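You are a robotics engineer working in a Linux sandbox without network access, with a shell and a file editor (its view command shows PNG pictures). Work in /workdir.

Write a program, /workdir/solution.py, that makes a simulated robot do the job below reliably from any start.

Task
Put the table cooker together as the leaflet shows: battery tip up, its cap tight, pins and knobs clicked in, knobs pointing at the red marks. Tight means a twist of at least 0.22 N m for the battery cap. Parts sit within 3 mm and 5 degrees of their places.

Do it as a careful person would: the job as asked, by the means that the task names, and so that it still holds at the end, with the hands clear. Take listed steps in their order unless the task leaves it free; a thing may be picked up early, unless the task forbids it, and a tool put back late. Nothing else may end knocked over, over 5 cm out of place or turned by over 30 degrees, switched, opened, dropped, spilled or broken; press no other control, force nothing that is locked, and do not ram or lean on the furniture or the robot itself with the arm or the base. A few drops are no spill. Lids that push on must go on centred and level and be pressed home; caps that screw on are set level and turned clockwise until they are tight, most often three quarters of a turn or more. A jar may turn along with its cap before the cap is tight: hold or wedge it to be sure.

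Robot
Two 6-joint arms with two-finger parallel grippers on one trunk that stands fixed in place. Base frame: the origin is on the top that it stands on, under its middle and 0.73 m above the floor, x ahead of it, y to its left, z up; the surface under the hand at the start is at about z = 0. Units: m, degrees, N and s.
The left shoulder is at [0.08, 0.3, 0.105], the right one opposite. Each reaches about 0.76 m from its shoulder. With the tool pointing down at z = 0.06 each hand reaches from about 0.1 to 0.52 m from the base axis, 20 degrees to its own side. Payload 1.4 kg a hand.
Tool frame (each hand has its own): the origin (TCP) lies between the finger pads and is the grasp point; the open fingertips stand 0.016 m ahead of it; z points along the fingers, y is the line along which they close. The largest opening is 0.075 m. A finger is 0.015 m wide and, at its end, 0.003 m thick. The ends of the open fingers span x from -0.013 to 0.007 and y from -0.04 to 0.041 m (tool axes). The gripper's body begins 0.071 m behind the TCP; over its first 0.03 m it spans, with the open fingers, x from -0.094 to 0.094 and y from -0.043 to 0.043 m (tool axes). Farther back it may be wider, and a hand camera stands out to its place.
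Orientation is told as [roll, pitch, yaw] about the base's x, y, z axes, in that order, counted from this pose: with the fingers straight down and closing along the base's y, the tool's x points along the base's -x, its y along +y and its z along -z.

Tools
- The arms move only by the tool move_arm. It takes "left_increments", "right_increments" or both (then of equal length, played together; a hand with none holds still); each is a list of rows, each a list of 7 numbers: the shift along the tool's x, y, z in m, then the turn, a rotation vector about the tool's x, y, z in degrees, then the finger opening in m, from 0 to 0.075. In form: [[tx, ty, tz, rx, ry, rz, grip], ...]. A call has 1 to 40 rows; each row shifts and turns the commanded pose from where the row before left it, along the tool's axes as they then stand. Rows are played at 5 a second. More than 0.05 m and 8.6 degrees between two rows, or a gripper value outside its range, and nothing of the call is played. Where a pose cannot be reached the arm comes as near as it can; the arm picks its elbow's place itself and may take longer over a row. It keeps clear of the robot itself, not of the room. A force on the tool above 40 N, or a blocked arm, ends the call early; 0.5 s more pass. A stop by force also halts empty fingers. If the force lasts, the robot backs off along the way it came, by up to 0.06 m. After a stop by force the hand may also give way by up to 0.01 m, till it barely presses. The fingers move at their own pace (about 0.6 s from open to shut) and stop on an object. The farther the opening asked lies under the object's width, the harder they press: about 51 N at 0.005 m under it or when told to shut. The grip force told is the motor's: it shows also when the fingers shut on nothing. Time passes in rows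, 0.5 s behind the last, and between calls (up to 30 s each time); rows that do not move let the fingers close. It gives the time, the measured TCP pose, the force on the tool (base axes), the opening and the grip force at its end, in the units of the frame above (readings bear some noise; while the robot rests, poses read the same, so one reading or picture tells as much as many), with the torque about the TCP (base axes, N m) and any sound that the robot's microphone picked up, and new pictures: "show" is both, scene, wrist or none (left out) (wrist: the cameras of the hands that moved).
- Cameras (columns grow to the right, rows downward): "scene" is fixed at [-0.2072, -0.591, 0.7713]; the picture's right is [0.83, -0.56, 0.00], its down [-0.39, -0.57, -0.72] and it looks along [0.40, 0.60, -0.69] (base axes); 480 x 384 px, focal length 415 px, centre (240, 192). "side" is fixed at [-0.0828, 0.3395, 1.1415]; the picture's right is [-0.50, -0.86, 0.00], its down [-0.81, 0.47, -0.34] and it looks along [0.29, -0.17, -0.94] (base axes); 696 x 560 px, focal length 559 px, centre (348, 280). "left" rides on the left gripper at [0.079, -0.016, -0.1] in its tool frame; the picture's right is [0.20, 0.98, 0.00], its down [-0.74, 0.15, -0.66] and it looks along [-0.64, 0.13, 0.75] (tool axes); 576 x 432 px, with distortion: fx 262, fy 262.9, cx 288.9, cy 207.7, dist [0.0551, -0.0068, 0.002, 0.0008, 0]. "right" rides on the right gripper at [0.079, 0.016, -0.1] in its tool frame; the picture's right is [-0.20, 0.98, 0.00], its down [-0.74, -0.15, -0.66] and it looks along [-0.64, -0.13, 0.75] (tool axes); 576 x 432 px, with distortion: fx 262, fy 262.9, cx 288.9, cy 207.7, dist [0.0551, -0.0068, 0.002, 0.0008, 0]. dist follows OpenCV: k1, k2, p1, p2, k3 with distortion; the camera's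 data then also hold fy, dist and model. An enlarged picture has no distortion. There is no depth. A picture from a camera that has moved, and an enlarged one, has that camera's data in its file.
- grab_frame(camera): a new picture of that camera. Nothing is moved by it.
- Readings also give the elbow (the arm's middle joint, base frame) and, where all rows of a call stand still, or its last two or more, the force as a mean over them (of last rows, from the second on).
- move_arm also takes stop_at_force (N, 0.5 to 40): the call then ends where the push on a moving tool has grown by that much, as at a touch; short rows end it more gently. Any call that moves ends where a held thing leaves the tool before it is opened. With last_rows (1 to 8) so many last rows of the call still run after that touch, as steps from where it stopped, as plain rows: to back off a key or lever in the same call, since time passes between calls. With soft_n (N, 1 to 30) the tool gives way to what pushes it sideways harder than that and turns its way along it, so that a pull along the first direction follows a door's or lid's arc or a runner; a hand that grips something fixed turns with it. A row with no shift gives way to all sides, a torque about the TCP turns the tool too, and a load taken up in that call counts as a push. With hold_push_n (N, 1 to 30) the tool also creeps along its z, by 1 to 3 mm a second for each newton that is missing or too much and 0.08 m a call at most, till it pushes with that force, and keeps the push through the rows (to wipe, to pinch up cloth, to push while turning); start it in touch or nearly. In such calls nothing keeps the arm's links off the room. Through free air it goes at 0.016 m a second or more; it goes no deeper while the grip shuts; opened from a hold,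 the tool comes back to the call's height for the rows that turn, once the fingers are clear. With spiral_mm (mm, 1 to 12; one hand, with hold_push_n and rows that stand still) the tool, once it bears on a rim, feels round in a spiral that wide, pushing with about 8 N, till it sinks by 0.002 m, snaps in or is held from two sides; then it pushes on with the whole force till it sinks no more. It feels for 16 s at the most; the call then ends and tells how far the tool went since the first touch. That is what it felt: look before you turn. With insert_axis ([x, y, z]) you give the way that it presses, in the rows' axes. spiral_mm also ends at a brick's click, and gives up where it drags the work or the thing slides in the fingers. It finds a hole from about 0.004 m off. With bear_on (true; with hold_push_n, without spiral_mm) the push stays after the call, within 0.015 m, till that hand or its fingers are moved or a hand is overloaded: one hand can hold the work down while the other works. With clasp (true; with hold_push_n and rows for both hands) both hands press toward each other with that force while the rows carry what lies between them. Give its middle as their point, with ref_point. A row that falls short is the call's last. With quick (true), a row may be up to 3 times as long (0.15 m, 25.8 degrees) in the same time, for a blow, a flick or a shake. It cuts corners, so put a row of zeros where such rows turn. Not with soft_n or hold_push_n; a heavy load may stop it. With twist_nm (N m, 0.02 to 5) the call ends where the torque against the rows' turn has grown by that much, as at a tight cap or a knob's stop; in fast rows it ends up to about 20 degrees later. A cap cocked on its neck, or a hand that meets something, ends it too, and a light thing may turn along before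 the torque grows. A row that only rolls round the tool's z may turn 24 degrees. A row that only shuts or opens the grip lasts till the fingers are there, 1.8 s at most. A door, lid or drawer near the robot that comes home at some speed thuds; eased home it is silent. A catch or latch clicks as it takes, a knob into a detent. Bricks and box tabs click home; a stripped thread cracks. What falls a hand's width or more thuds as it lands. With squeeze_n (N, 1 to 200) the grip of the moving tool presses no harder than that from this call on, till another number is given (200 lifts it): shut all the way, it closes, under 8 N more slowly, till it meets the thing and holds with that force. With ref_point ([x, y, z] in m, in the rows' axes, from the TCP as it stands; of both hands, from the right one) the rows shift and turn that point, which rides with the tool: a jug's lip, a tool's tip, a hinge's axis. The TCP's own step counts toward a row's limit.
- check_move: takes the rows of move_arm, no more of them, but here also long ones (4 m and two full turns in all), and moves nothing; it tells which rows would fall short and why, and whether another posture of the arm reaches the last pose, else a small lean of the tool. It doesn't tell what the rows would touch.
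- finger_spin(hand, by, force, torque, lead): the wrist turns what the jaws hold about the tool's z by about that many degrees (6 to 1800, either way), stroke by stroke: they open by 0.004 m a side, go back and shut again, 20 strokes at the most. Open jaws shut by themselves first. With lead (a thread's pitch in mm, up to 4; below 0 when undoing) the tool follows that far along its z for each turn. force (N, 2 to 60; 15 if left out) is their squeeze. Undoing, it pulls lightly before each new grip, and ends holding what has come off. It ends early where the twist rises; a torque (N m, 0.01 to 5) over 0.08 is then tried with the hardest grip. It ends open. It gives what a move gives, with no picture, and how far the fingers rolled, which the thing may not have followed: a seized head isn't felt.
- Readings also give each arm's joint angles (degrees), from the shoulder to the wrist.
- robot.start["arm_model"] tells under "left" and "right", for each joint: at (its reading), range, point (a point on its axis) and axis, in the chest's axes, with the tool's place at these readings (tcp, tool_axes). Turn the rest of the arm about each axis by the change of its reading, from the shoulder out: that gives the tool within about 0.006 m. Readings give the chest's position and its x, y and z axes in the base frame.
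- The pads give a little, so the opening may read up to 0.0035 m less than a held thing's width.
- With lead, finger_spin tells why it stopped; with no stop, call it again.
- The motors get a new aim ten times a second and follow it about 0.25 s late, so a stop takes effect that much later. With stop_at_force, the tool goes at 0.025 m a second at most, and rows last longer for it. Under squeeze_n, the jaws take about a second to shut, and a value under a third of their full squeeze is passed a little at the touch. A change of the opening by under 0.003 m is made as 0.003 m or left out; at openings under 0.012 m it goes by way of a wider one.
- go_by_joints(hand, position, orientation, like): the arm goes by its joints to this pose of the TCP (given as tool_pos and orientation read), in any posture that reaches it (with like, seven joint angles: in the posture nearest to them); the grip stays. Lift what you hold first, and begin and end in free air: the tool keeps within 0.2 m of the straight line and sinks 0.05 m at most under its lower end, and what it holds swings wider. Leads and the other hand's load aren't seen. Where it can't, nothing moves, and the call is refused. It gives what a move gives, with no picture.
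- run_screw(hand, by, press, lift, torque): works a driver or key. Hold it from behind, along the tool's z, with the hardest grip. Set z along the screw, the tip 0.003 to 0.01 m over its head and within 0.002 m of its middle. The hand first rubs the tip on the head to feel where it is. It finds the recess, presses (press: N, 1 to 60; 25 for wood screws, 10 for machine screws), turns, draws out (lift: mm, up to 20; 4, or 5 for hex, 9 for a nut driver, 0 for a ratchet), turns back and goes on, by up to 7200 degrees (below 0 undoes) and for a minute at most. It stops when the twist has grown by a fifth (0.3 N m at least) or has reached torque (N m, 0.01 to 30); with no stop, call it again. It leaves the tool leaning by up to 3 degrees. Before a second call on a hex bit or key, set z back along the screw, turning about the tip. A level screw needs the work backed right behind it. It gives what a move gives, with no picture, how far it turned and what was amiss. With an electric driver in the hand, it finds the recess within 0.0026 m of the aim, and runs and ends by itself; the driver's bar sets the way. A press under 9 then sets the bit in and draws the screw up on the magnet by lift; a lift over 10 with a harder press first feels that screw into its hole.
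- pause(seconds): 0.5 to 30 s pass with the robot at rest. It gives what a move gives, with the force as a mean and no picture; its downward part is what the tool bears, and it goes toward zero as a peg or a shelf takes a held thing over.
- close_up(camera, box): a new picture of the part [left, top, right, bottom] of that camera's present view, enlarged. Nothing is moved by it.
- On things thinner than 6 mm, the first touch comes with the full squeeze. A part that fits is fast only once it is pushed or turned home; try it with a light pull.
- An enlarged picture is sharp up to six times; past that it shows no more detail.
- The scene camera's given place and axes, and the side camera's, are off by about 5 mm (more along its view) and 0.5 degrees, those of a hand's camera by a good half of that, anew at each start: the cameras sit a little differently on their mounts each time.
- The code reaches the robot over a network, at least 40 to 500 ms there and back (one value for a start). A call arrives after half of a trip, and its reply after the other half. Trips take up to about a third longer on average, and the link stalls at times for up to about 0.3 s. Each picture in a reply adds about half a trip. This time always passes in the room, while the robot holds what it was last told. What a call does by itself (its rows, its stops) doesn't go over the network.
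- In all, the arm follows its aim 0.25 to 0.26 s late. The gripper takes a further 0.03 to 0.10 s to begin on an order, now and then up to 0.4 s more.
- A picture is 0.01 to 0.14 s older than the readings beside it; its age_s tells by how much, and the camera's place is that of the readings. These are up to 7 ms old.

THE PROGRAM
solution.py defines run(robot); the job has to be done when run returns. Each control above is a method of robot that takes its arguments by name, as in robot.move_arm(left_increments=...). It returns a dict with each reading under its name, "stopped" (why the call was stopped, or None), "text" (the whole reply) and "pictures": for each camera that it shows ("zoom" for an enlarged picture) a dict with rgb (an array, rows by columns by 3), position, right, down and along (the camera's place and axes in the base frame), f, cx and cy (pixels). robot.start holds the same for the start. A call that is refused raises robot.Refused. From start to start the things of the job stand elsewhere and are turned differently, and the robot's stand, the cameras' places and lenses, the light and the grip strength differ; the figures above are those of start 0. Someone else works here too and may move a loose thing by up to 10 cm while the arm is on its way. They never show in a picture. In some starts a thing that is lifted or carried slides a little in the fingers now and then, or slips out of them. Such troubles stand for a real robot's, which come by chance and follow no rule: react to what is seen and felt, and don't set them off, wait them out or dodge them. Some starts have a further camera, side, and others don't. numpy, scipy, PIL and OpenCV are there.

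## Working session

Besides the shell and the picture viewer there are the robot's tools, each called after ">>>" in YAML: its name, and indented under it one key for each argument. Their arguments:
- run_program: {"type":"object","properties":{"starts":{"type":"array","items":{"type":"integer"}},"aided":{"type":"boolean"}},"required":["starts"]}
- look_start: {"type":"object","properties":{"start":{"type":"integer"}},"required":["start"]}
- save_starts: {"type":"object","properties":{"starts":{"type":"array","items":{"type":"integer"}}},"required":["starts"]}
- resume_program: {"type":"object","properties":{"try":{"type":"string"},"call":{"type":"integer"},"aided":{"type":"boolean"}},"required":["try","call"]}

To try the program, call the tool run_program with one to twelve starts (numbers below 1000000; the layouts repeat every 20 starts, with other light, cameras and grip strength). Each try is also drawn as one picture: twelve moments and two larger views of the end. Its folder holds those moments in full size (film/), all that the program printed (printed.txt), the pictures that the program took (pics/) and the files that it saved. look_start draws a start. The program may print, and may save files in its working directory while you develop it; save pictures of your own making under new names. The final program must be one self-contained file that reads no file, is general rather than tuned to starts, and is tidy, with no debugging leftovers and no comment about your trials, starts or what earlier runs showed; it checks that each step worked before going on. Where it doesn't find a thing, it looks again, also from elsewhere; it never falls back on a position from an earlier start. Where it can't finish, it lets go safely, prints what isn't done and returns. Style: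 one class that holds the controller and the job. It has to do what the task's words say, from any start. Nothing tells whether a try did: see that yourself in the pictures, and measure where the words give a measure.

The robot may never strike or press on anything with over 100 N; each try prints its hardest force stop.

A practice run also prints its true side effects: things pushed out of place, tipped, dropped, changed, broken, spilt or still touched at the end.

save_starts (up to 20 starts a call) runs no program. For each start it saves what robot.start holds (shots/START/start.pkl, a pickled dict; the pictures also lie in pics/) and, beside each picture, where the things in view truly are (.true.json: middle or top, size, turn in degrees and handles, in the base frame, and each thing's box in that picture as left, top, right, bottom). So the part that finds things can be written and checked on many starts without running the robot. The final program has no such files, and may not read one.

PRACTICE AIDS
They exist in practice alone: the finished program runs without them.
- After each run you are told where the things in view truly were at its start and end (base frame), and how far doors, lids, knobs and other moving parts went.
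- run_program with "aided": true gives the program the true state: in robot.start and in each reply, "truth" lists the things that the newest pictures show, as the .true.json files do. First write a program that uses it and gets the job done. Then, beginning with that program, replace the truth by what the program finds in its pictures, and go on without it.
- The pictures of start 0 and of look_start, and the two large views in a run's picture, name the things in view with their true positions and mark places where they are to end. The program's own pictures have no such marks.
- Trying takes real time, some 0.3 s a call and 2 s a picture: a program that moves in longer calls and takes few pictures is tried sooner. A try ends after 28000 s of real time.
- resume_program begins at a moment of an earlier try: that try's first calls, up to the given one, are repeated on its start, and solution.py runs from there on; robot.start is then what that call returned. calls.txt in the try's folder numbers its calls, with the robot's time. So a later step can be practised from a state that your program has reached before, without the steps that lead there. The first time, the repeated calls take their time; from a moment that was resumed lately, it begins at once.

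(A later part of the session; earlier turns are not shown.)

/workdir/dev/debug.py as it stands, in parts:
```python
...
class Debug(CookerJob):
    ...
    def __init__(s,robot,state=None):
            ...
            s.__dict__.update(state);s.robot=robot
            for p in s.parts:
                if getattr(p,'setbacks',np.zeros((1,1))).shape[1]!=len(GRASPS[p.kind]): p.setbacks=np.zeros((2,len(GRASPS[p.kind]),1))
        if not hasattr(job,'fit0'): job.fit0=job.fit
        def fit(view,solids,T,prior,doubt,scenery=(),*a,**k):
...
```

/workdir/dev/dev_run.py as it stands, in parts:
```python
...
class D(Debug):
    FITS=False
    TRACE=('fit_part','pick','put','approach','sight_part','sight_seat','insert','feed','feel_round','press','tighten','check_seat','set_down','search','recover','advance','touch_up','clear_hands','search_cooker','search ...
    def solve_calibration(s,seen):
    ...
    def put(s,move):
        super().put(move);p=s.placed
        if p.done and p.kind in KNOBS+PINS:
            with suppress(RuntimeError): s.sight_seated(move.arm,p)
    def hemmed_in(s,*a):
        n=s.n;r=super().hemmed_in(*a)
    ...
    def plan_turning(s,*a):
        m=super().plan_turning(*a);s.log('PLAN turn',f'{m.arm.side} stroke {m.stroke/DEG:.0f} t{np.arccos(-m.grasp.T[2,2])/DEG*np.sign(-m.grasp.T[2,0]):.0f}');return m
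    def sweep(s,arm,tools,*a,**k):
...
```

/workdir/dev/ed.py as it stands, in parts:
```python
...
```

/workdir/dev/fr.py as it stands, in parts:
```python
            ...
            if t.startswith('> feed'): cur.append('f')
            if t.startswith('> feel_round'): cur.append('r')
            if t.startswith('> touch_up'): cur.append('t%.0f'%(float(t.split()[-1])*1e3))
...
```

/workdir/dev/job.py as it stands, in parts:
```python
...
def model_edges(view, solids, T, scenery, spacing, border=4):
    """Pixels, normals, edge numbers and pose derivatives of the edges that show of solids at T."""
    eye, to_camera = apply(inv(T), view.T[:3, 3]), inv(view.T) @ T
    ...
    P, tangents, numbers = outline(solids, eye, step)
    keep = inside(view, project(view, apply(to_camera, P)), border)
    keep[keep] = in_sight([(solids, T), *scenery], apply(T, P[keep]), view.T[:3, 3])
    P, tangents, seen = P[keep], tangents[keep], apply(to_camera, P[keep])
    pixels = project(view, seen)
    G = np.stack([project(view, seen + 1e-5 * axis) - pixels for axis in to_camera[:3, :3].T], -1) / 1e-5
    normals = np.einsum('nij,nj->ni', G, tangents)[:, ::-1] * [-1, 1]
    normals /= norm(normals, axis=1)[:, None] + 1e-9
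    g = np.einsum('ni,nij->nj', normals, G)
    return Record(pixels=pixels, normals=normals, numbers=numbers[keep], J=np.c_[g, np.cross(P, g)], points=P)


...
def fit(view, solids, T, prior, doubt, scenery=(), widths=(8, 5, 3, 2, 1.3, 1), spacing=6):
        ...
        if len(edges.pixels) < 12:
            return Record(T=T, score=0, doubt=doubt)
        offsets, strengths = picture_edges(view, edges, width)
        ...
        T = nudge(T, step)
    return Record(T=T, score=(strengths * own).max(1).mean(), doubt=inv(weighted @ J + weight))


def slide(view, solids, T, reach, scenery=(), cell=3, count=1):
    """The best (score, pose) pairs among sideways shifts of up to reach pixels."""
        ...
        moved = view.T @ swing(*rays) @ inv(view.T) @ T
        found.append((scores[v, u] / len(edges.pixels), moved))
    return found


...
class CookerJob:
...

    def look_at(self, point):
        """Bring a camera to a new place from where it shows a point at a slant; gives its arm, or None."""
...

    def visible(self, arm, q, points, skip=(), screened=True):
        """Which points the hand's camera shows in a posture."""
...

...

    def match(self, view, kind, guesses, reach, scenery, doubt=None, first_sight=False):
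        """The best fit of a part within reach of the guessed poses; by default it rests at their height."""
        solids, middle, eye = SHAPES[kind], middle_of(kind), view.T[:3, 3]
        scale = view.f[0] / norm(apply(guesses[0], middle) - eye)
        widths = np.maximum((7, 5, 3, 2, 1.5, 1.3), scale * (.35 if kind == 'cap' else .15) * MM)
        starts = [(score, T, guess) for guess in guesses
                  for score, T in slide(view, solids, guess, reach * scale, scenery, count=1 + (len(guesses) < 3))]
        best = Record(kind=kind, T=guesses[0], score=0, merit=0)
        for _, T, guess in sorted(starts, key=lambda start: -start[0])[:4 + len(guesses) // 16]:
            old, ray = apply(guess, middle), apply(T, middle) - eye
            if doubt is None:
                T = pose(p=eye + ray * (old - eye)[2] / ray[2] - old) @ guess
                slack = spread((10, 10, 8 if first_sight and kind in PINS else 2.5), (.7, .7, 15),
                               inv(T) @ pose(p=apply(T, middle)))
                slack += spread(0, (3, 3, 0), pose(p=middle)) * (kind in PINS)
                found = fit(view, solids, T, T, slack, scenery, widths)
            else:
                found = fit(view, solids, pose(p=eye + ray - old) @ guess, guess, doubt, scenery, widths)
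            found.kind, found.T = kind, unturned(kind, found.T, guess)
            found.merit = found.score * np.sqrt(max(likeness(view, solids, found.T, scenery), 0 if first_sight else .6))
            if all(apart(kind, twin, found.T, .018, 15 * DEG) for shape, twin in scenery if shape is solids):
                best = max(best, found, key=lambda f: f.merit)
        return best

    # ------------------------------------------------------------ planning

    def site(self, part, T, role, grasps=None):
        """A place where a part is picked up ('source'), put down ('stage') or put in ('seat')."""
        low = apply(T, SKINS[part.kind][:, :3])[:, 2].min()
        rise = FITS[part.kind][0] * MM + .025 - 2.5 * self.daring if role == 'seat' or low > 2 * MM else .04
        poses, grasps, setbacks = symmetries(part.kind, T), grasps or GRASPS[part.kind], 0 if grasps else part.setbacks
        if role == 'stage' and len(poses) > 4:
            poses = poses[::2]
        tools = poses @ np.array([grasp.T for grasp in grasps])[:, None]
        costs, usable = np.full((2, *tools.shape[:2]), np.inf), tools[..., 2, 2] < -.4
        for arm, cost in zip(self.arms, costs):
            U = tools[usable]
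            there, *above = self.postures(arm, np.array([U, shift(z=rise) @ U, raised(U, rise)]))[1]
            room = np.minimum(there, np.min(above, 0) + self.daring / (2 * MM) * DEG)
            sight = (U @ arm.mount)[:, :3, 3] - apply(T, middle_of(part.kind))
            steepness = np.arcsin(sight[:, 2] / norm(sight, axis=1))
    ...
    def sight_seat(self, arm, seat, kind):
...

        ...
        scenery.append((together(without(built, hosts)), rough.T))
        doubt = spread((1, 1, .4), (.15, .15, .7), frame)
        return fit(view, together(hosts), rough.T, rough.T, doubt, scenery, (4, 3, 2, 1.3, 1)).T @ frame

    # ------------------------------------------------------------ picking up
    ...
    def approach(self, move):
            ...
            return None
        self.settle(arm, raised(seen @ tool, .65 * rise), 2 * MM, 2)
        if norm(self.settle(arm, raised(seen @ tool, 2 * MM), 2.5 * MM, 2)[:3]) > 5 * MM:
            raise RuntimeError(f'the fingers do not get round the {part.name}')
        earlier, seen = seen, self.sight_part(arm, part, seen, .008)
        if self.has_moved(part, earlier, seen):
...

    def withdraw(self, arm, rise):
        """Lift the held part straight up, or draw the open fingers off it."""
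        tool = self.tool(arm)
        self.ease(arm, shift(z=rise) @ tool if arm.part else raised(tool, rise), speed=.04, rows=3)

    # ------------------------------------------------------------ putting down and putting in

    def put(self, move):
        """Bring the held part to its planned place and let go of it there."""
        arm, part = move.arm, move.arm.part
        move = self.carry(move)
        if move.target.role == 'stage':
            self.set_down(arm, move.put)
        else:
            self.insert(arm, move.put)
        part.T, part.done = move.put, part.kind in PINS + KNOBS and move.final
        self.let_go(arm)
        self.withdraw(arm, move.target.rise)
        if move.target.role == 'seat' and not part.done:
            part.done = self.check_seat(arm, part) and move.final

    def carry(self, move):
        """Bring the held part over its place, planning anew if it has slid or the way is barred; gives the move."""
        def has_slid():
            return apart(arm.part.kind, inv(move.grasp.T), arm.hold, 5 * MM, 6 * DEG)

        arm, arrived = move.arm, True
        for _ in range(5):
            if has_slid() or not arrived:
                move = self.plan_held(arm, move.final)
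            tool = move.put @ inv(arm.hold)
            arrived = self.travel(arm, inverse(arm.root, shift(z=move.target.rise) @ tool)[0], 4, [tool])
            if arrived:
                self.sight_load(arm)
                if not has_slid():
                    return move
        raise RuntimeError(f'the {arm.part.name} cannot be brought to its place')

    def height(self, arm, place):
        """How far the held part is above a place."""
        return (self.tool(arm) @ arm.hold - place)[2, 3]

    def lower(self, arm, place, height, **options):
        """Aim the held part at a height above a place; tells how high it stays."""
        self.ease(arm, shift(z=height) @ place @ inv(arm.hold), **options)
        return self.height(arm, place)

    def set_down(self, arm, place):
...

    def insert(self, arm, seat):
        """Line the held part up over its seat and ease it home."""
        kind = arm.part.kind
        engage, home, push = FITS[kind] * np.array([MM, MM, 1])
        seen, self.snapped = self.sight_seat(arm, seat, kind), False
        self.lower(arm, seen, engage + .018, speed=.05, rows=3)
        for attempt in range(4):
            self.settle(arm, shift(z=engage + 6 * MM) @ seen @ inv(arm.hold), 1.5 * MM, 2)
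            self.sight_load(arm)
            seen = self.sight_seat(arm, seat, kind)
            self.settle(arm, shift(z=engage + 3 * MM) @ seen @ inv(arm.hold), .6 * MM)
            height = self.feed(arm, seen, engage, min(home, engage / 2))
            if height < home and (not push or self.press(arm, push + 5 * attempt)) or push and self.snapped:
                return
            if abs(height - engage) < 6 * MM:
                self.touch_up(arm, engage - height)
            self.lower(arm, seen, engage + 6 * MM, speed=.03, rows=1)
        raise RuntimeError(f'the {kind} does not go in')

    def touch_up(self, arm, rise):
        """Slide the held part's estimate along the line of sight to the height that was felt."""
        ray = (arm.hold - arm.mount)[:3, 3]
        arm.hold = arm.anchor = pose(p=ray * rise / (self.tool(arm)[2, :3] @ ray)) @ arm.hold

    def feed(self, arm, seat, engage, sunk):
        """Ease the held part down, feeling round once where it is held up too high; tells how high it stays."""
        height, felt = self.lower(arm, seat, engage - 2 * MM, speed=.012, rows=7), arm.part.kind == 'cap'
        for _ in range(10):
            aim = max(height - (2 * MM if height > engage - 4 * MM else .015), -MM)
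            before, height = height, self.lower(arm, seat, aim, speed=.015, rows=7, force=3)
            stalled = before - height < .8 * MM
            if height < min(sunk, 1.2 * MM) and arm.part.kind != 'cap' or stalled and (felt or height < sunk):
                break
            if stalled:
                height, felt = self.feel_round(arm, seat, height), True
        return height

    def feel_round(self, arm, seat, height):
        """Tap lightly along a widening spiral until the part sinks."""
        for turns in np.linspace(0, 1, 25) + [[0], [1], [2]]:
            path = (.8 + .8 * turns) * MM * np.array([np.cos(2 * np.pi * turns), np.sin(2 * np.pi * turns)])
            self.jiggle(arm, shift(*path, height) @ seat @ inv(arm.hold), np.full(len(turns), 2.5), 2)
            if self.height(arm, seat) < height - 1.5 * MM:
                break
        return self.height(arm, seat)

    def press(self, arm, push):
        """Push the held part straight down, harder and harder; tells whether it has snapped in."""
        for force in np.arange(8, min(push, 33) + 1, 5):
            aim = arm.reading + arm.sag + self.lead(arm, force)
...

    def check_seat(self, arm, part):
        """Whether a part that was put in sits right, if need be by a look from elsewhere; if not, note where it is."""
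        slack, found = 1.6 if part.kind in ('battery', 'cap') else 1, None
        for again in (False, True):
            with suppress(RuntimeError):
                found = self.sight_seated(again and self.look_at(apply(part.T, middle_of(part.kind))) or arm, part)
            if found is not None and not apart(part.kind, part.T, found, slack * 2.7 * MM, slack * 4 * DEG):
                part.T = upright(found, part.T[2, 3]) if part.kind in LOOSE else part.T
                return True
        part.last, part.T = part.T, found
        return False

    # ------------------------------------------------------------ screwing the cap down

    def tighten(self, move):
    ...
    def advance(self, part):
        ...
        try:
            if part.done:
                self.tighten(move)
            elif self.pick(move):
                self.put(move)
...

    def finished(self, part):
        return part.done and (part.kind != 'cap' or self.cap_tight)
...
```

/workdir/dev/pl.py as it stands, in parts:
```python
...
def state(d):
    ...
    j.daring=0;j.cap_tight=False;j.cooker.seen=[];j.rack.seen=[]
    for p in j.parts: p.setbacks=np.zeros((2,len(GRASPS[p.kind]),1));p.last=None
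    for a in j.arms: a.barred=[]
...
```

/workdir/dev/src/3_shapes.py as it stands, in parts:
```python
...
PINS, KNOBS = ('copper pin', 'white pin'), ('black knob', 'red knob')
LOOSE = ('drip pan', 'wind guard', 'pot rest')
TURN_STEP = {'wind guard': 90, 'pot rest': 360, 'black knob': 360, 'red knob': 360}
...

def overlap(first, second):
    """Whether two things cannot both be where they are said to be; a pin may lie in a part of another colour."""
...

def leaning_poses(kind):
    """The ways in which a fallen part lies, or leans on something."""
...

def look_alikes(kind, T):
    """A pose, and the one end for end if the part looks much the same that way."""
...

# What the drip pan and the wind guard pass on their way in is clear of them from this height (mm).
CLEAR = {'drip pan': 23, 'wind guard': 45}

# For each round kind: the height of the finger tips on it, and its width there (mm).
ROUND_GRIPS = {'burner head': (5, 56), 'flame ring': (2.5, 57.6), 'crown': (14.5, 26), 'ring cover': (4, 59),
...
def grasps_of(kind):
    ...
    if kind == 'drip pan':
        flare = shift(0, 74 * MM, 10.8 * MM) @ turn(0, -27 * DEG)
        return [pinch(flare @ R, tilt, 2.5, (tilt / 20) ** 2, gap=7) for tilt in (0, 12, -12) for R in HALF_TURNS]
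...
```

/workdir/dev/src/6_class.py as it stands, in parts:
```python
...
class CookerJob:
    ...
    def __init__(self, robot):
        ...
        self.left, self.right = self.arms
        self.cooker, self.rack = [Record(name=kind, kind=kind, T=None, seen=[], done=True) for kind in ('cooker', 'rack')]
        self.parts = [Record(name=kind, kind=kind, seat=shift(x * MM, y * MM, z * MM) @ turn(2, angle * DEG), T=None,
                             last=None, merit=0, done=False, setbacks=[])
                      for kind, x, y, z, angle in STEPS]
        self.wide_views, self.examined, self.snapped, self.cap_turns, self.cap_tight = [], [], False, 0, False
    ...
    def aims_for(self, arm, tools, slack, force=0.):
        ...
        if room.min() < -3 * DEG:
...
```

```bash
cd /workdir/dev; python lg.py 023_start106 135 170 -v | cut -c1-200 | head -30; echo; python lg.py 021_start79 440 462 -v | cut -c1-200 | tail -18; echo; python lg.py 023_start103 600 660 -v | cut -c1-200 | tail -32
```

```text
144 < search None
144 > fit_part drip pan[289.7 68.1 0.0 yaw -0.0 tilt 0.0] 
144 * drip pan left final=True c0.9 t-29 [289.7 68.1 0.0 yaw 40.0 tilt 0.0] -> [318.5 359.2 56.0 yaw 105.6 tilt 0.0]
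144 > approach 
150 match drip pan v150 merit 0.70 score 0.84
150 < sight_part [288.2 64.5 -0.1 yaw -0.0 tilt 0.3]
151 settle x1 [-0.1 2. -0.4 -0.5 0.1 0. ]
152 settle x1 [-0.2 1.4 -0.6 -0.2 -0. -0.2]
153 match drip pan v153 merit 0.68 score 0.85
153 < sight_part [287.3 64.3 -0.2 yaw -0.0 tilt 0.4]
154 settle x1 [-0.1 0.1 -0.3 0.2 0. 0.1]
154 < approach [287.3 64.3 -0.2 yaw -0.0 tilt 0.4]
155 grip 0.0 2.7 59.4
157 match drip pan v157 merit 0.69 score 0.85
157 load change [-2.4 -1. 1.8 -1.6 -0.1 0. ] vs plan (tool) [-2.3 1.5 -1.8] opening 2.7
157 < pick True
160 STOPPED stopped in row 11 (left hand): the held thing left the tool; the commanded pose is now the measured one
160 ! put: RuntimeError('the left arm was held up: stopped in row 11 (left hand): the held thing left the tool; the commanded pose is now the measured one')
160 ! advance: RuntimeError('the left arm was held up: stopped in row 11 (left hand): the held thing left the tool; the commanded pose is now the measured one')
160 > recover 
162 grip 12.0 12.1 0.1
163 > search_cooker drip pan 
163 > look_at [0.4 0.23 0.06] 
166 < look_at left
167 match drip pan v167 merit 0.26 score 0.33
167 > search arr(200, 304) (drip pan) 


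445 > approach 
451 match crown cover v451 merit 0.83 score 0.87
451 < sight_part [564.9 -294.5 1.4 yaw 0.0 tilt 0.5]
453 settle x2 [1.5 -1.3 -0.5 0.3 0.5 -0.1]
454 settle x1 [1.6 0.9 -0. 0.1 0.4 -0.1]
455 match crown cover v455 merit 0.81 score 0.88
455 < sight_part [564.7 -296.3 2.1 yaw 0.0 tilt 0.6]
457 settle x2 [0.4 -0. -0.4 -0. 0. 0. ]
457 < approach [564.7 -296.3 2.1 yaw 0.0 tilt 0.6]
458 grip 0.0 27.3 55.2
459 STOPPED stopped in row 8 (right hand): the held thing left the tool; the commanded pose is now the measured one
459 ! pick: RuntimeError('the right arm was held up: stopped in row 8 (right hand): the held thing left the tool; the commanded pose is now the measured one')
459 ! advance: RuntimeError('the right arm was held up: stopped in row 8 (right hand): the held thing left the tool; the commanded pose is now the measured one')
459 > recover 
461 grip 12.0 12.1 0.1
462 > search_cooker crown cover 
462 > search arr(200, 304) (crown cover) 


639 settle x1 [-0.2 -0.4 -0.2 -0. 0. -0.1]
640 lower 14.0 -> 13.5 [0.2 -0.5 13.5 -0.1 -0.2 0. ] F [-0.2, 0.9, -2.0]
641 lower 11.5 -> 5.0 [1.6 -0.3 5. -0. -1. -0.1] F [0.6, 1.4, -0.5]
642 lower -1.0 -> -1.5 [1.2 -0.7 -1.5 -0.1 -0.3 -0.1] F [-0.7, 0.3, 0.9]
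642 < insert None
644 grip 13.0 13.3 0.1
646 < sight_seat [330.8 128.8 64.1 yaw 139.0 tilt 0.5]
647 SEATED pot rest v647 score 0.79 [0. 0.5 -1.2 0.4 -0.1 -0.2]
647 < check_seat True
647 > fit_part pot rest[255.6 163.4 42.3 yaw -61.0 tilt 54.7] 
647 * pot rest 0.005 left final=True c6.5 t10 [255.6 163.4 42.3 yaw -61.0 tilt 54.7] -> [240.1 208.7 64.0 yaw -41.2 tilt 0.0]
647 > approach 
651 match pot rest v651 merit 0.55 score 0.55
651 < sight_part [248.7 153.0 46.4 yaw -59.5 tilt 62.9]
651 < pick False
651 ! advance: RuntimeError('the hands cannot get at the pot rest')
651 > recover 
653 ! advance: RuntimeError('the hands cannot get at the pot rest')
653 > recover 
655 ! advance: RuntimeError('the hands cannot get at the pot rest')
655 > recover 
656 ! advance: RuntimeError('the hands cannot get at the pot rest')
656 > recover 
657 ! advance: RuntimeError('the hands cannot get at the pot rest')
657 > recover 
658 ! advance: RuntimeError('the hands cannot get at the pot rest')
658 > recover 
659 ! advance: RuntimeError('the hands cannot get at the pot rest')
659 > recover 
660 ! advance: RuntimeError('the hands cannot get at the pot rest')
660 > recover 
```

```bash
cd /workdir/dev
python - <<'EOF'
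from ed import *
# 1
sub('6',"""        self.cooker, self.rack = [Record(name=kind, kind=kind, T=None, seen=[], done=True) for kind in ('cooker', 'rack')]
""","""        self.cooker, self.rack = [Record(name=kind, kind=kind, T=None, seen=[], done=True)
                                  for kind in ('cooker', 'rack')]
""")
sub('6',"""        self.wide_views, self.examined,""","""        self.guard = next(part for part in self.parts if part.kind == 'wind guard')
        self.wide_views, self.examined,""")
sub('6',"if room.min() < -3 * DEG:","if room[-1] < -3 * DEG:")
# 2
between('9b',"        try:\n            if part.done:\n                self.tighten","    def finished",'''        site, T, went_well = move.source, move.take, False
        try:
            if part.done:
                self.tighten(move)
                went_well = True
            elif self.pick(move):
                site, T = move.target, move.put
                went_well = self.put(move)
        finally:
            if not went_well:
                site.part.setbacks.append(T @ move.grasp.T)

''')
between('9b',"    def put(self, move):","    def height(self",'''    def put(self, move):
        """Bring the held part to its planned place and let go of it there; tells whether it stays as it should."""
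        arm, part = move.arm, move.arm.part
        move = self.carry(move)
        if move.target.role == 'stage':
            self.set_down(arm, move.put)
        else:
            self.insert(arm, move.put)
        snaps = part.kind in PINS + KNOBS
        part.T, part.done = move.put, snaps and move.final
        self.let_go(arm)
        with suppress(RuntimeError):
            self.withdraw(arm, move.target.rise)
        sits = move.target.role == 'stage' or snaps or self.check_seat(arm, part)
        part.done = sits and move.final
        return sits

    def carry(self, move):
        """Bring the held part over its place, planning anew if it has slid or the way is barred; gives the move."""
        def has_slid():
            return apart(kind, inv(move.grasp.T), arm.hold, 5 * MM, 6 * DEG)

        def barely_held():
            return move.final and kind in PINS and bite(arm.hold) < 2 * MM

        arm, kind, arrived = move.arm, move.arm.part.kind, True
        for _ in range(5):
            if has_slid() or barely_held() or not arrived:
                move = self.plan_held(arm, move.final and not barely_held())
            tool = move.put @ inv(arm.hold)
            above = shift(z=move.target.rise) @ tool
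            arrived = self.travel(arm, inverse(arm.root, above)[0], 4, [tool])
            if arrived:
                if norm((self.tool(arm) - above)[:3, 3]) > .022:
                    raise RuntimeError(f'the {kind} has caught on something')
                self.sight_load(arm)
                if not (has_slid() or barely_held()):
                    return move
        raise RuntimeError(f'the {kind} cannot be brought to its place')

''')
between('9b',"    def insert(self","    def touch_up",'''    def insert(self, arm, seat):
        """Line the held part up over its seat and ease it home; late tries aim a little nearer and farther."""
        kind = arm.part.kind
        engage, home, push = FITS[kind] * np.array([MM, MM, 1])
        home = max(home, arm.grasp.drop + 2.5 * MM)
        seen, self.snapped = self.sight_seat(arm, seat, kind), False
        self.settle(arm, shift(z=clear_height(kind) + .016) @ seen @ inv(arm.hold), 3 * MM, 2)
        for attempt, nearer in enumerate((0, 0, 2 * MM, -2 * MM)):
            self.settle(arm, shift(z=engage + 6 * MM) @ seen @ inv(arm.hold), 1.5 * MM, 2)
            self.sight_load(arm)
            to_camera = (self.tool(arm) @ arm.mount - seen)[:2, 3]
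            seen = shift(*to_camera * nearer / norm(to_camera)) @ self.sight_seat(arm, seat, kind)
            self.settle(arm, shift(z=engage + 3 * MM) @ seen @ inv(arm.hold), .6 * MM)
            height = self.feed(arm, seen, engage, min(home, engage / 2))
            if -5.5 * MM < height < home and (not push or self.press(arm, push + 5 * attempt)) or push and self.snapped:
                return
            if abs(height - engage) < 6 * MM:
                self.touch_up(arm, engage - height)
            self.lower(arm, seen, engage + 6 * MM, speed=.03, rows=1)
        raise RuntimeError(f'the {kind} does not go in')

''')
between('9b',"    def feed(self","    def press(self",'''    def feed(self, arm, seat, engage, sunk):
        """Ease the held part down step by step, coaxing it where it is held up too high; tells how high it stays."""
        floor = arm.grasp.drop or -9 * MM
        aim = height = engage + MM
        while aim > floor:
            aim = max(min(aim, height) - (7 if 5 * MM < aim < engage - 2 * MM else 3.5) * MM, floor)
            height = self.lower(arm, seat, aim, speed=.015, rows=7)
            if height > aim + 3 * MM:
                if height < sunk or arm.part.kind == 'cap' or not self.coax(arm, seat, height):
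                    break
                aim = self.height(arm, seat)
        return self.height(arm, seat)

    def coax(self, arm, seat, height):
        """Bear lightly on a part that is held up, then tap along a widening spiral; tells whether it sinks."""
        if self.lower(arm, seat, height, rows=7, force=4) < height - 1.5 * MM:
            return True
        for turns in np.linspace(0, 1, 25) + [[0], [1], [2]]:
            path = (.8 + .8 * turns) * MM * np.array([np.cos(2 * np.pi * turns), np.sin(2 * np.pi * turns)])
            self.jiggle(arm, shift(*path, height) @ seat @ inv(arm.hold), np.full(len(turns), 2.5), 2)
            if self.height(arm, seat) < height - 1.5 * MM:
                return True
        return False

''')
# 4
sub('9b',"""        doubt = spread((1, 1, .4), (.15, .15, .7), frame)
        return fit(view, together(hosts), rough.T, rough.T, doubt, scenery, (4, 3, 2, 1.3, 1)).T @ frame
""","""        doubt, widths = spread((1, 1, .4), (.15, .15, .7), frame), (4, 3, 2, 1.3, 1)
        if hosts[0] is self.guard:
            doubt, widths = spread((2, 2, .4), (.15, .15, 2), frame), (9, 6, *widths)
        return fit(view, together(hosts), rough.T, rough.T, doubt, scenery, widths).T @ frame
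""")
# 5
sub('9b',"""        self.settle(arm, raised(seen @ tool, .65 * rise), 2 * MM, 2)
        if norm(self.settle(arm, raised(seen @ tool, 2 * MM), 2.5 * MM, 2)[:3]) > 5 * MM:
            raise RuntimeError(f'the fingers do not get round the {part.name}')
""","""        for height, tolerance, limit in ((.65 * rise, 2 * MM, 8 * MM), (2 * MM, 2.5 * MM, 5 * MM)):
            if norm(self.settle(arm, raised(seen @ tool, height), tolerance, 2)[:3]) > limit:
                raise RuntimeError(f'the fingers do not get round the {part.name}')
""")
between('9b',"    def withdraw(self","    # ------------------------------------------------------------ putting",'''    def withdraw(self, arm, rise):
        """Lift the held part straight up, or draw the open fingers off it, as far as the arm reaches."""
        tool, heights = self.tool(arm), np.linspace(rise, 0, 12)
        tools = shift(z=heights) @ tool if arm.part else raised(tool, heights)
        self.ease(arm, tools[np.argmax(self.postures(arm, tools)[1] > -2 * DEG)], speed=.04, rows=3)

''')
sub('9a',"""        clear = CLEAR.get(part.kind, FITS[part.kind][0]) * MM
        rise = clear + .025""","""        rise = clear_height(part.kind) + .025""")
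between('3',"# What the drip pan and the wind guard pass","# For each round kind",'''
def clear_height(kind):
    """From what height over its seat a part is clear of all that it passes on its way in."""
    return {'drip pan': 23, 'wind guard': 45}.get(kind, FITS[kind][0]) * MM


''')
sub('3',"flare = shift(0, 74 * MM, 10.8 * MM)","flare = shift(0, 72.5 * MM, 7.8 * MM)")
# 6
between('9b',"    def check_seat(self","    # ------------------------------------------------------------ screwing",'''    def check_seat(self, arm, part):
        """Whether a part that was put in sits right, if need be by a look from elsewhere; if not, note where it is."""
        found = None
        for again in (False, True):
            with suppress(RuntimeError):
                camera = again and self.look_at(apply(part.T, SKINS[part.kind][:, :3]), [part])
                found = self.sight_seated(camera or arm, part)
            if found is not None and sits_right(part.kind, part.T, found):
                part.T = upright(found, part.T[2, 3]) if part.kind in LOOSE else part.T
                return True
        part.last, part.T = part.T, found
        return False

''')
sub('3',"def overlap(first, second):",'''def sits_right(kind, seat, T):
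    """Whether a part that is measured at T is in its seat, with no side of it riding up."""
    slack = 1.6 if kind in ('battery', 'cap') else 1
    riding = norm(np.cross(seat[:3, 2], T[:3, 2])) * np.ptp(SKINS[kind][:, 0]) / 2
    return riding < slack * 2.3 * MM and not apart(kind, seat, T, slack * 2.7 * MM, slack * 4 * DEG)


def overlap(first, second):''')
# 7
sub('4',"""    keep = inside(view, project(view, apply(to_camera, P)), border)
    keep[keep] = in_sight([(solids, T), *scenery], apply(T, P[keep]), view.T[:3, 3])
""","""    keep = inside(view, project(view, apply(to_camera, P)), border)
    share = keep.mean()
    keep[keep] = in_sight([(solids, T)], apply(T, P[keep]), view.T[:3, 3])
    keep[keep] = unhidden = in_sight(scenery, apply(T, P[keep]), view.T[:3, 3])
    share *= unhidden.sum() / max(len(unhidden), 1)
""")
sub('4',"J=np.c_[g, np.cross(P, g)], points=P)","J=np.c_[g, np.cross(P, g)], share=share)")
sub('4','''"""Pixels, normals, edge numbers and pose derivatives of the edges that show of solids at T."""''','''"""Pixels, normals, numbers and pose derivatives of the edges that show of solids at T, and their share of all."""''')
sub('4',"return Record(T=T, score=0, doubt=doubt)","return Record(T=T, score=0, doubt=doubt, share=0)")
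sub('4',"doubt=inv(weighted @ J + weight))","doubt=inv(weighted @ J + weight), share=edges.share)")
sub('4',"found.append((scores[v, u] / len(edges.pixels), moved))","found.append((scores[v, u] / len(edges.pixels) * edges.share ** .35, moved))")
# 9
between('7',"    def look_at(self","    def visible(self",'''    def look_at(self, points, skip=()):
        """Bring a camera to a new place from where it shows many of some points at a slant; gives its arm, or None."""
        middle, radius, points = points.mean(0), np.ptp(points[:, 0]) / 2, points[::len(points) // 40 + 1]
        for arm in sorted(self.arms, key=self.parked):
            q, eyes = self.viewpoints(arm, middle[None], .15 + radius, .25 + radius, 38, 40)
            steepness = (eyes[:, 2, 3] - middle[2]) / norm(eyes[:, :3, 3] - middle, axis=1)
            shown = np.array([self.visible(arm, posture, points, skip).mean() for posture in q])
            costs = abs(norm((q - self.joints(arm)) * JOINT_WEIGHT, axis=1) - .8) + 3 * steepness - 5 * shown
            for k in np.argsort(costs)[:5]:
                if shown[k] > .15 and self.visit(arm, q[k]):
                    return arm
        return None

''')
EOF
grep -n "\.points" src/* *.py | grep -v "^job" | head; sed -n 165,175p src/2_solids.py; sed -n 36,77p src/5_colour.py
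```

```text
refine.py:31:            rz=np.c_[norm(E.points[:,:2],axis=1),E.points[:,2]];d,k=cKDTree(prof).query(rz);U=E.points*[1,1,0]/(rz[:,:1]+1e-9)
rest_fit.py:35:        d0=distance(S,e.points);g=np.stack([(distance(S,e.points+1e-4*a)-distance(S,e.points-1e-4*a))/2e-4 for a in np.eye(3)],1)
rest_fit.py:37:        out=e.points+.1*MM*g;d0=distance(S,out)
def in_sight(scenery, points, eye):
    """Which points no (solids, pose) of the scenery hides from the eye."""
    free = np.ones(len(points), bool)
    for solids, T in scenery:
        P = apply(inv(T), points[free])
        rays = apply(inv(T), eye) - P
        free[free] = cast(solids, P, rays, .25 * MM / norm(rays, axis=1))[1] < 0
    return free


def outline(solids, eye, step):
def corners(solids, T):
    return apply(T, list(product(*zip(*bounds(solids)))))


def likeness(view, solids, T, scenery=()):
    """How well the picture's colours match solids at T, from 0 to 1."""
    frame = project(view, apply(inv(view.T), corners(solids, T)))
    low, high = np.maximum(frame.min(0) - 3, 0), np.minimum(frame.max(0) + 3, view.size)
    if (high - low).min() < 4:
        return 0
    pixels = np.stack(np.meshgrid(*np.linspace(low, high, 44).T), -1).reshape(-1, 2)
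    eye, ends = view.T[:3, 3], apply(view.T, 2 * unproject(view, pixels))
    hits = [cast(S, apply(inv(U), eye), (ends - eye) @ U[:3, :3]) for S, U in [(solids, T), *scenery]]
    depths, which = np.array([t for t, _ in hits]), hits[0][1]
    wanted = np.array([COLOURS.index(s.colour) if s.colour else -1 for s in solids] + [-1])[which]
    own, bare = (wanted >= 0) & (depths.argmin(0) == 0), depths.min(0) == 1
    if own.sum() < 20:
        return 0
    found = colour_at(view, pixels)
    spill = (found[bare] == np.bincount(wanted[own]).argmax()).sum()
    return (found == wanted)[own].sum() / (own.sum() + spill)


def blobs(view, mask):
    """Middle, least and greatest width of each patch of the mask that has wood around it."""
    mask = cv2.morphologyEx(mask.astype(np.uint8), cv2.MORPH_OPEN, np.ones((2, 2)))
    found = []
    for contour in cv2.findContours(cv2.dilate(mask, np.ones((3, 3))), cv2.RETR_CCOMP, cv2.CHAIN_APPROX_NONE)[0]:
        pixels = contour[:, 0] + .5
        if -cv2.contourArea(contour, True) < 35:
            continue
        outward = pixels - pixels.mean(0)
        around = pixels + 4 * outward / (norm(outward, axis=1)[:, None] + 1e-9)
        bare = ((colour_at(view, around) == 0) & inside(view, around)).mean()
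        (x, y), sides, _ = cv2.minAreaRect((on_level(view, pixels, 8 * MM)[:, :2] / MM).astype(np.float32))
        centre, sides = np.array([x, y, 8]) * MM, np.sort(sides) * MM
        away = norm(centre - view.T[:3, 3])
        if bare > .2 and away < min(.6, 1.7 * view.T[2, 3]):
            found.append(Record(centre=centre, width=sides[0] - 1.5 * away / view.f[0], length=sides[1], bare=bare))
    return found
```

```bash
cd /workdir/dev; python - <<'EOF'
from ed import *
sub('6',"""                             last=None, merit=0, done=False, setbacks=[])
                      for kind, x, y, z, angle in STEPS]
""","""                             last=None, merit=0, done=False) for kind, x, y, z, angle in STEPS]
        self.setbacks = {kind: [] for kind in FITS}
""")
sub('9a',"for tool in part.setbacks:","for tool in self.setbacks[part.kind]:")
sub('9b',"""        site, T, went_well = move.source, move.take, False""","""        T, went_well = move.take, False""")
sub('9b',"""                site, T = move.target, move.put
""","""                T = move.put
""")
sub('9b',"site.part.setbacks.append(T @ move.grasp.T)","self.setbacks[twin.kind].append(T @ move.grasp.T)")
sub('9b',"if hosts[0] is self.guard:","if kind == 'pot rest' and base is self.cooker:")
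sub('9b',"""            aim = max(min(aim, height) - (7 if 5 * MM < aim < engage - 2 * MM else 3.5) * MM, floor)
""","""            gliding = 6.5 * MM < height < engage - 4 * MM
            aim = max(max(height - .01, 3 * MM) if gliding else min(aim, height) - 3.5 * MM, floor)
""")
s=open('debug.py').read()
a=s.index("            for p in s.parts:\n                if getattr");b=s.index("        if not hasattr(job,'fit0')")
s=s[:a]+"            s.__dict__.setdefault('setbacks',{k:[] for k in FITS});s.guard=s.parts[8]\n"+s[b:]
open('debug.py','w').write(s)
s=open('pl.py').read()
s=s.replace("p.setbacks=np.zeros((2,len(GRASPS[p.kind]),1));","").replace("{m.stroke/DEG:.0f}","{len(m.arc)//4*10}")
open('pl.py','w').write(s)
s=open('dev_run.py').read()
s=s.replace("{m.stroke/DEG:.0f}","{len(m.arc)//4*10}").replace("'feel_round'","'coax'").replace("'search_cooker','search_rest'","'search_round'")
s=s.replace("""        super().put(move);p=s.placed
        if p.done and p.kind in KNOBS+PINS:
            with suppress(RuntimeError): s.sight_seated(move.arm,p)
""","""        r=super().put(move);p=s.placed
        if p.done and p.kind in KNOBS+PINS:
            with suppress(RuntimeError): s.sight_seated(move.arm,p)
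        return r
""")
open('dev_run.py','w').write(s)
for f in('fr.py','ins.py'):
    s=open(f).read().replace('> feel_round','> coax').replace('> feel','> coax');open(f,'w').write(s)
EOF
cat raw.py; for s in 106 118 114 112 110 103 79; do echo $s $(grep -A3 "> search_cooker\|> search_rest" ../runs/023_start$s/log.txt | grep "match" | awk '{print $1":"$3$4":"$(NF-2)}' | head -12); done; nproc
```

```text
import sys,glob;sys.path.insert(0,'/workdir/dev')
from debug import *
from show import sheet
"""raw.py RUN s:n ...: raw snapshots"""
I=[]
for a in sys.argv[2:]:
    s,n=a.split(':');f=min(glob.glob(f'/workdir/runs/{sys.argv[1]}*start{s}/snap/*.pkl'),key=lambda f:abs(int(f[-8:-4])+.1-int(n)))
    I.append(gam(pickle.load(open(f,'rb'))[1].rgb,.55))
w=576 if len(I)<7 else 432
sheet(I,'/tmp/a.png',min(len(I),1750//w),(w,w*3//4))
106 167:drippan:0.26 330:drippan:0.25 495:drippan:0.19
118 277:copperpin:0.82 658:windguard:0.47 822:windguard:0.49 986:windguard:0.33
114 210:drippan:0.75 210:windguard:0.12 265:copperpin:0.77 336:burnerhead:0.76 336:collarv336:0.34 356:burnerhead:0.85 356:collarv356:0.33 409:batteryv409:0.12 409:crownv409:0.80 460:blackknob:0.38 460:crowncover:0.87 517:windguard:0.64
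112 253:potrest:0.45 257:potrest:0.34 261:potrest:0.39 265:potrest:0.04 269:potrest:0.00 273:potrest:0.16 277:potrest:0.52 281:potrest:0.20 285:potrest:0.40 289:potrest:0.10 293:potrest:0.34 297:potrest:0.49
110 228:potrest:0.69 283:potrest:0.66 356:potrest:0.65
103 539:potrest:0.68 547:potrest:0.77
79 226:copperpin:0.17 244:copperpin:0.81 262:copperpin:0.85 286:copperpin:0.75 301:copperpin:0.86 310:copperpin:0.87 333:copperpin:0.80 362:copperpin:0.80 377:copperpin:0.76
2
```

```bash
cd /workdir/dev; python raw.py 023 106:167 106:330 106:495 118:658 118:822 118:986 112:253 112:277 112:297 103:651 79:226 114:409; grep -n "battery" ../runs/023_start114/log.txt | grep "PLAN\|advance\|fit_part" | head
```

```text
527: 548 > fit_part battery[474.5 -359.8 0.0 yaw -0.0 tilt 0.0] 
528: 548  > advance battery[474.5 -359.8 0.0 yaw -0.0 tilt 0.0] 
529: 548   PLAN battery  right final=True c1.5 t20 [474.5 -359.8 0.0 yaw -0.0 tilt 0.0] -> [318.5 16.7 13.5 yaw 44.4 tilt 0.0] cpu 0
550: 566  > advance battery 
583:1065  ! advance: LookupError('the battery is nowhere to be seen')
584:1065 ! fit_part: LookupError('the battery is nowhere to be seen')
```

View /tmp/a.png

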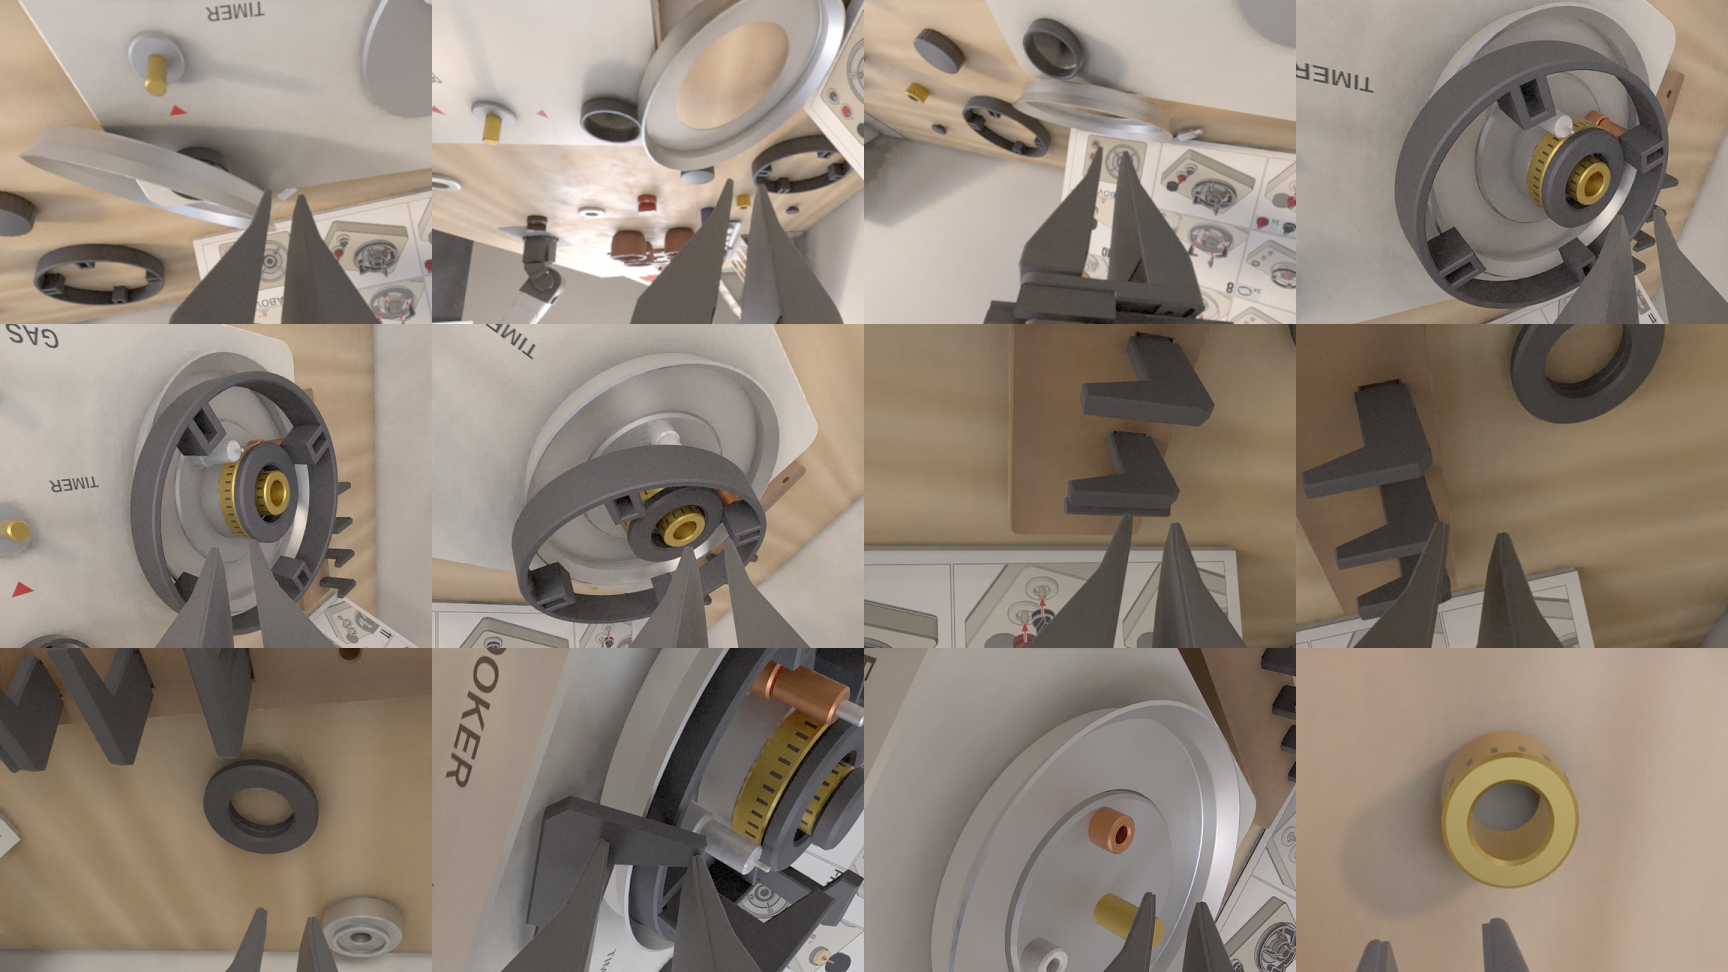

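```bash
cd /workdir/dev; python - <<'EOF'
from ed import *
between('3',"def leaning_poses(kind):","def look_alikes",'''def fallen_poses(kind):
    """The ways in which a fallen part may lie or lean, its lowest point at z = 0 and its middle over the origin."""
    step, most = (9, 54) if kind in BIG else (20, 180)
    leans = np.array([(lean, way) for lean in np.arange(0, most + 1, step) * DEG
                      for way in np.linspace(0, 2 * np.pi, int(360 / step * np.sin(lean)) + 1, endpoint=False)])
    leans = turn(2, leans[:, 1]) @ turn(0, leans[:, 0]) @ turn(2, -leans[:, 1])
    spins = {'pot rest': range(0, 360, 20), 'wind guard': range(0, 90, 18), **dict.fromkeys(KNOBS, range(0, 180, 36))}
    poses = np.vstack(leans[:, None] @ turn(2, np.radians(spins.get(kind, [0])))) @ pose(p=-middle_of(kind))
    return shift(z=-apply(poses, SKINS[kind][:, :3])[..., 2].min(1)) @ poses


''')
sub('3',"LOOSE = ('drip pan', 'wind guard', 'pot rest')","BIG, LOOSE = ('drip pan', 'wind guard'), ('drip pan', 'wind guard', 'pot rest')")
between('4',"def slide(view",None,'''def edge_fields(view, cell):
    """For each cell of the picture: twice the direction of its edge as cosine and sine, and its strength."""
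    if ('fields', cell) not in view.blurred:
        small = cv2.resize(smoothed(view, .6 * cell), None, fx=1 / cell, fy=1 / cell, interpolation=cv2.INTER_AREA)
        gx, gy = cv2.Sobel(small, -1, 1, 0) / 8, cv2.Sobel(small, -1, 0, 1) / 8
        xx, yy, xy = (gx * gx).sum(2), (gy * gy).sum(2), (gx * gy).sum(2)
        view.blurred['fields', cell] = [g / (xx + yy + .02 ** 2) for g in (xx - yy, 2 * xy, .3 * (xx + yy))]
    return view.blurred['fields', cell]


def slide(view, solids, T, reach, scenery=(), cell=3, count=1):
    """The best (score, pose) pairs among sideways shifts of up to reach pixels."""
    edges = model_edges(view, solids, T, scenery, 2 * cell, -reach // 2)
    if len(edges.pixels) < 12:
        return []
    r = int(reach / cell) + 1
    fields = [np.pad(field, 2 * r + 2) for field in edge_fields(view, cell)]
    scores = np.zeros((2 * r + 1, 2 * r + 1), np.float32)
    for (u, v), (a, b) in zip((edges.pixels / cell).astype(int) + r + 2, edges.normals.tolist()):
        window = np.s_[v:v + 2 * r + 1, u:u + 2 * r + 1]
        scores += fields[0][window] * (a * a - b * b) + fields[1][window] * (2 * a * b) + fields[2][window]
    peaks = np.argwhere(scores == cv2.dilate(scores, np.ones((5, 5))))
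    middle, found = edges.pixels.mean(0), []
    for v, u in peaks[np.argsort(-scores[tuple(peaks.T)])[:count]]:
        rays = unproject(view, np.array([middle, middle + cell * np.array([u - r, v - r])]))
        slid = view.T @ swing(*rays) @ inv(view.T) @ T
        found.append((scores[v, u] / len(edges.pixels) * edges.share ** .35, slid))
    return found

''')
between('8',"    def match(self",None,'''    def match(self, view, kind, guesses, reach, scenery, doubt=None, first_sight=False):
        """The best fit of a part within reach of the guessed poses; by default it rests at their height."""
        solids, middle, eye = SHAPES[kind], middle_of(kind), view.T[:3, 3]
        scale = view.f[0] / norm(apply(guesses[0], middle) - eye)
        widths = np.maximum((7, 5, 3, 2, 1.5, 1.3), scale * (.35 if kind == 'cap' else .15) * MM)
        starts = [(score, T, guess) for guess in guesses
                  for score, T in slide(view, solids, guess, reach * scale, scenery, count=1 + (len(guesses) < 3))]
        finds = []
        for _, T, guess in sorted(starts, key=lambda start: -start[0])[:4 + len(guesses) // 16]:
            old, ray = apply(guess, middle), apply(T, middle) - eye
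            if doubt is None:
                T = pose(p=eye + ray * (old - eye)[2] / ray[2] - old) @ guess
                slack = spread((10, 10, 8 if first_sight and kind in PINS else 2.5), (.7, .7, 15),
                               inv(T) @ pose(p=apply(T, middle)))
                slack += spread(0, (3, 3, 0), pose(p=middle)) * (kind in PINS)
                finds.append(fit(view, solids, T, T, slack, scenery, widths))
            else:
                finds.append(fit(view, solids, pose(p=eye + ray - old) @ guess, guess, doubt, scenery, widths))
            finds[-1].T = unturned(kind, finds[-1].T, guess)
        return best_find(view, kind, finds, scenery, 0 if first_sight else .6)

    def match_fallen(self, view, part, spot, reach):
        """The best fit of a part that may lie in any way within reach of a spot, on the table or on the cooker."""
        kind, hand = part.kind, self.scenery(view.arm)[-1:]
        solids, scenery, middle = SHAPES[kind], self.scenery(view.arm), pose(p=middle_of(kind))
        over = distance(SHAPES['cooker'], apply(inv(self.cooker.T), np.r_[spot[:2], TOP * MM][None]))[0] < reach
        levels = [0] if not over else [0, 56, 72, 88] if kind in BIG else [10, 65]
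        scale = view.f[0] / norm(np.r_[spot[:2], over * TOP * MM + .02] - view.T[:3, 3])
        cell = int(np.clip(scale * np.ptp(SKINS[kind][:, :3], axis=0).max() / 24, 3, 7))
        starts = [start for level in levels for T in shift(*spot[:2], level * MM) @ fallen_poses(kind)
                  for start in slide(view, solids, T, reach * scale, hand, cell)]
        finds = []
        for _, T in sorted(starts, key=lambda start: -start[0])[:30]:
            for widths in ((2 * cell, 1.4 * cell, cell), (cell, 3, 2, 1.5, 1.3)):
                found = fit(view, solids, T, T, spread(20, 8, middle), scenery if widths[0] == cell else hand, widths)
                T = found.T
            points = apply(T, SKINS[kind][:, :3])
            if abs(np.minimum(points[:, 2], self.room_at(points)).min()) < .012:
                finds.append(found)
        return best_find(view, kind, finds, scenery, 0)
''')
s=open('src/5_colour.py').read()
s=s.replace("def blobs(view, mask):",'''def best_find(view, kind, finds, scenery, benefit):
    """Among fits of a part that are none of its known twins, the best by edges, colours and how much of it shows."""
    solids = SHAPES[kind]
    finds = [found for found in finds if found.share
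             and all(apart(kind, twin, found.T, .018, 15 * DEG) for shape, twin in scenery if shape is solids)]
    for found in finds:
        found.kind, shown = kind, found.share / max(other.share for other in finds)
        found.merit = found.score * np.sqrt(max(likeness(view, solids, found.T, scenery), benefit)) * shown ** .35
    return max(finds, key=lambda found: found.merit, default=Record(kind=kind, T=np.eye(4), score=0, merit=0))


def blobs(view, mask):''')
open('src/5_colour.py','w').write(s)
EOF
python build.py; cat > fal.py <<'EOF'
import sys,os;sys.path.insert(0,'/workdir/dev');os.chdir('/tmp')
from debug import *
from show import sheet
"""fal.py RUN s:n:index[:reach] ...: match_fallen on snapshots"""
I=[]
for a in sys.argv[2:]:
    s,n,i,*r=a.split(':');j,v=snap(f'{sys.argv[1]}*start{s}',int(n));p=j.parts[int(i)];p.T=None;j.FITS=False;v.arm=j.left if v.arm.side=='left' else j.right
    lev=TOP*MM;spot=on_level(v,v.size/2,lev+.02)
    if distance(SHAPES['cooker'],apply(inv(j.cooker.T),(spot-.02*Z)[None]))[0]>.03: spot=on_level(v,v.size/2,.02)
    if len(r)>1: spot=np.r_[float(r[1]),float(r[2]),0]*MM
    t=time.process_time();f=j.match_fallen(v,p,spot,float(r[0])*MM if r else .07)
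    print(a,p.kind,f'merit {f.merit:.2f} score {f.score:.2f}',P(f.T),(apply(f.T,middle_of(p.kind))*1e3).round(),f'cpu {time.process_time()-t:.0f}',flush=True)
    I.append(draw(v,SHAPES[p.kind],f.T,j.scenery(v.arm),px=5))
w=576 if len(I)<7 else 432
sheet(I,'/tmp/a.png',min(len(I),1750//w),(w,w*3//4))
EOF
python fal.py 023 106:167:0:120 106:330:0:140 106:495:0:120 118:658:8 118:822:8 118:986:8
```

```text
106:167:0:120 drip pan merit 0.31 score 0.45 [338.6 244.4 95.5 yaw 3.5 tilt 36.9] [343. 242. 103.] cpu 7
106:330:0:140 drip pan merit 0.55 score 0.78 [457.1 218.5 31.4 yaw 26.5 tilt 26.5] [461. 218.  40.] cpu 5
106:495:0:120 drip pan merit 0.16 score 0.33 [549.1 39.4 69.2 yaw -19.0 tilt 46.0] [553.  44.  75.] cpu 2
118:658:8 wind guard merit 0.78 score 0.79 [348.1 149.7 83.6 yaw 31.2 tilt 9.6] [349. 148.  94.] cpu 19
118:822:8 wind guard merit 0.46 score 0.49 [336.9 152.4 79.7 yaw 20.0 tilt 12.4] [336. 150.  90.] cpu 16
118:986:8 wind guard merit 0.60 score 0.63 [363.2 167.8 82.5 yaw 65.9 tilt 9.8] [365. 167.  93.] cpu 18
```

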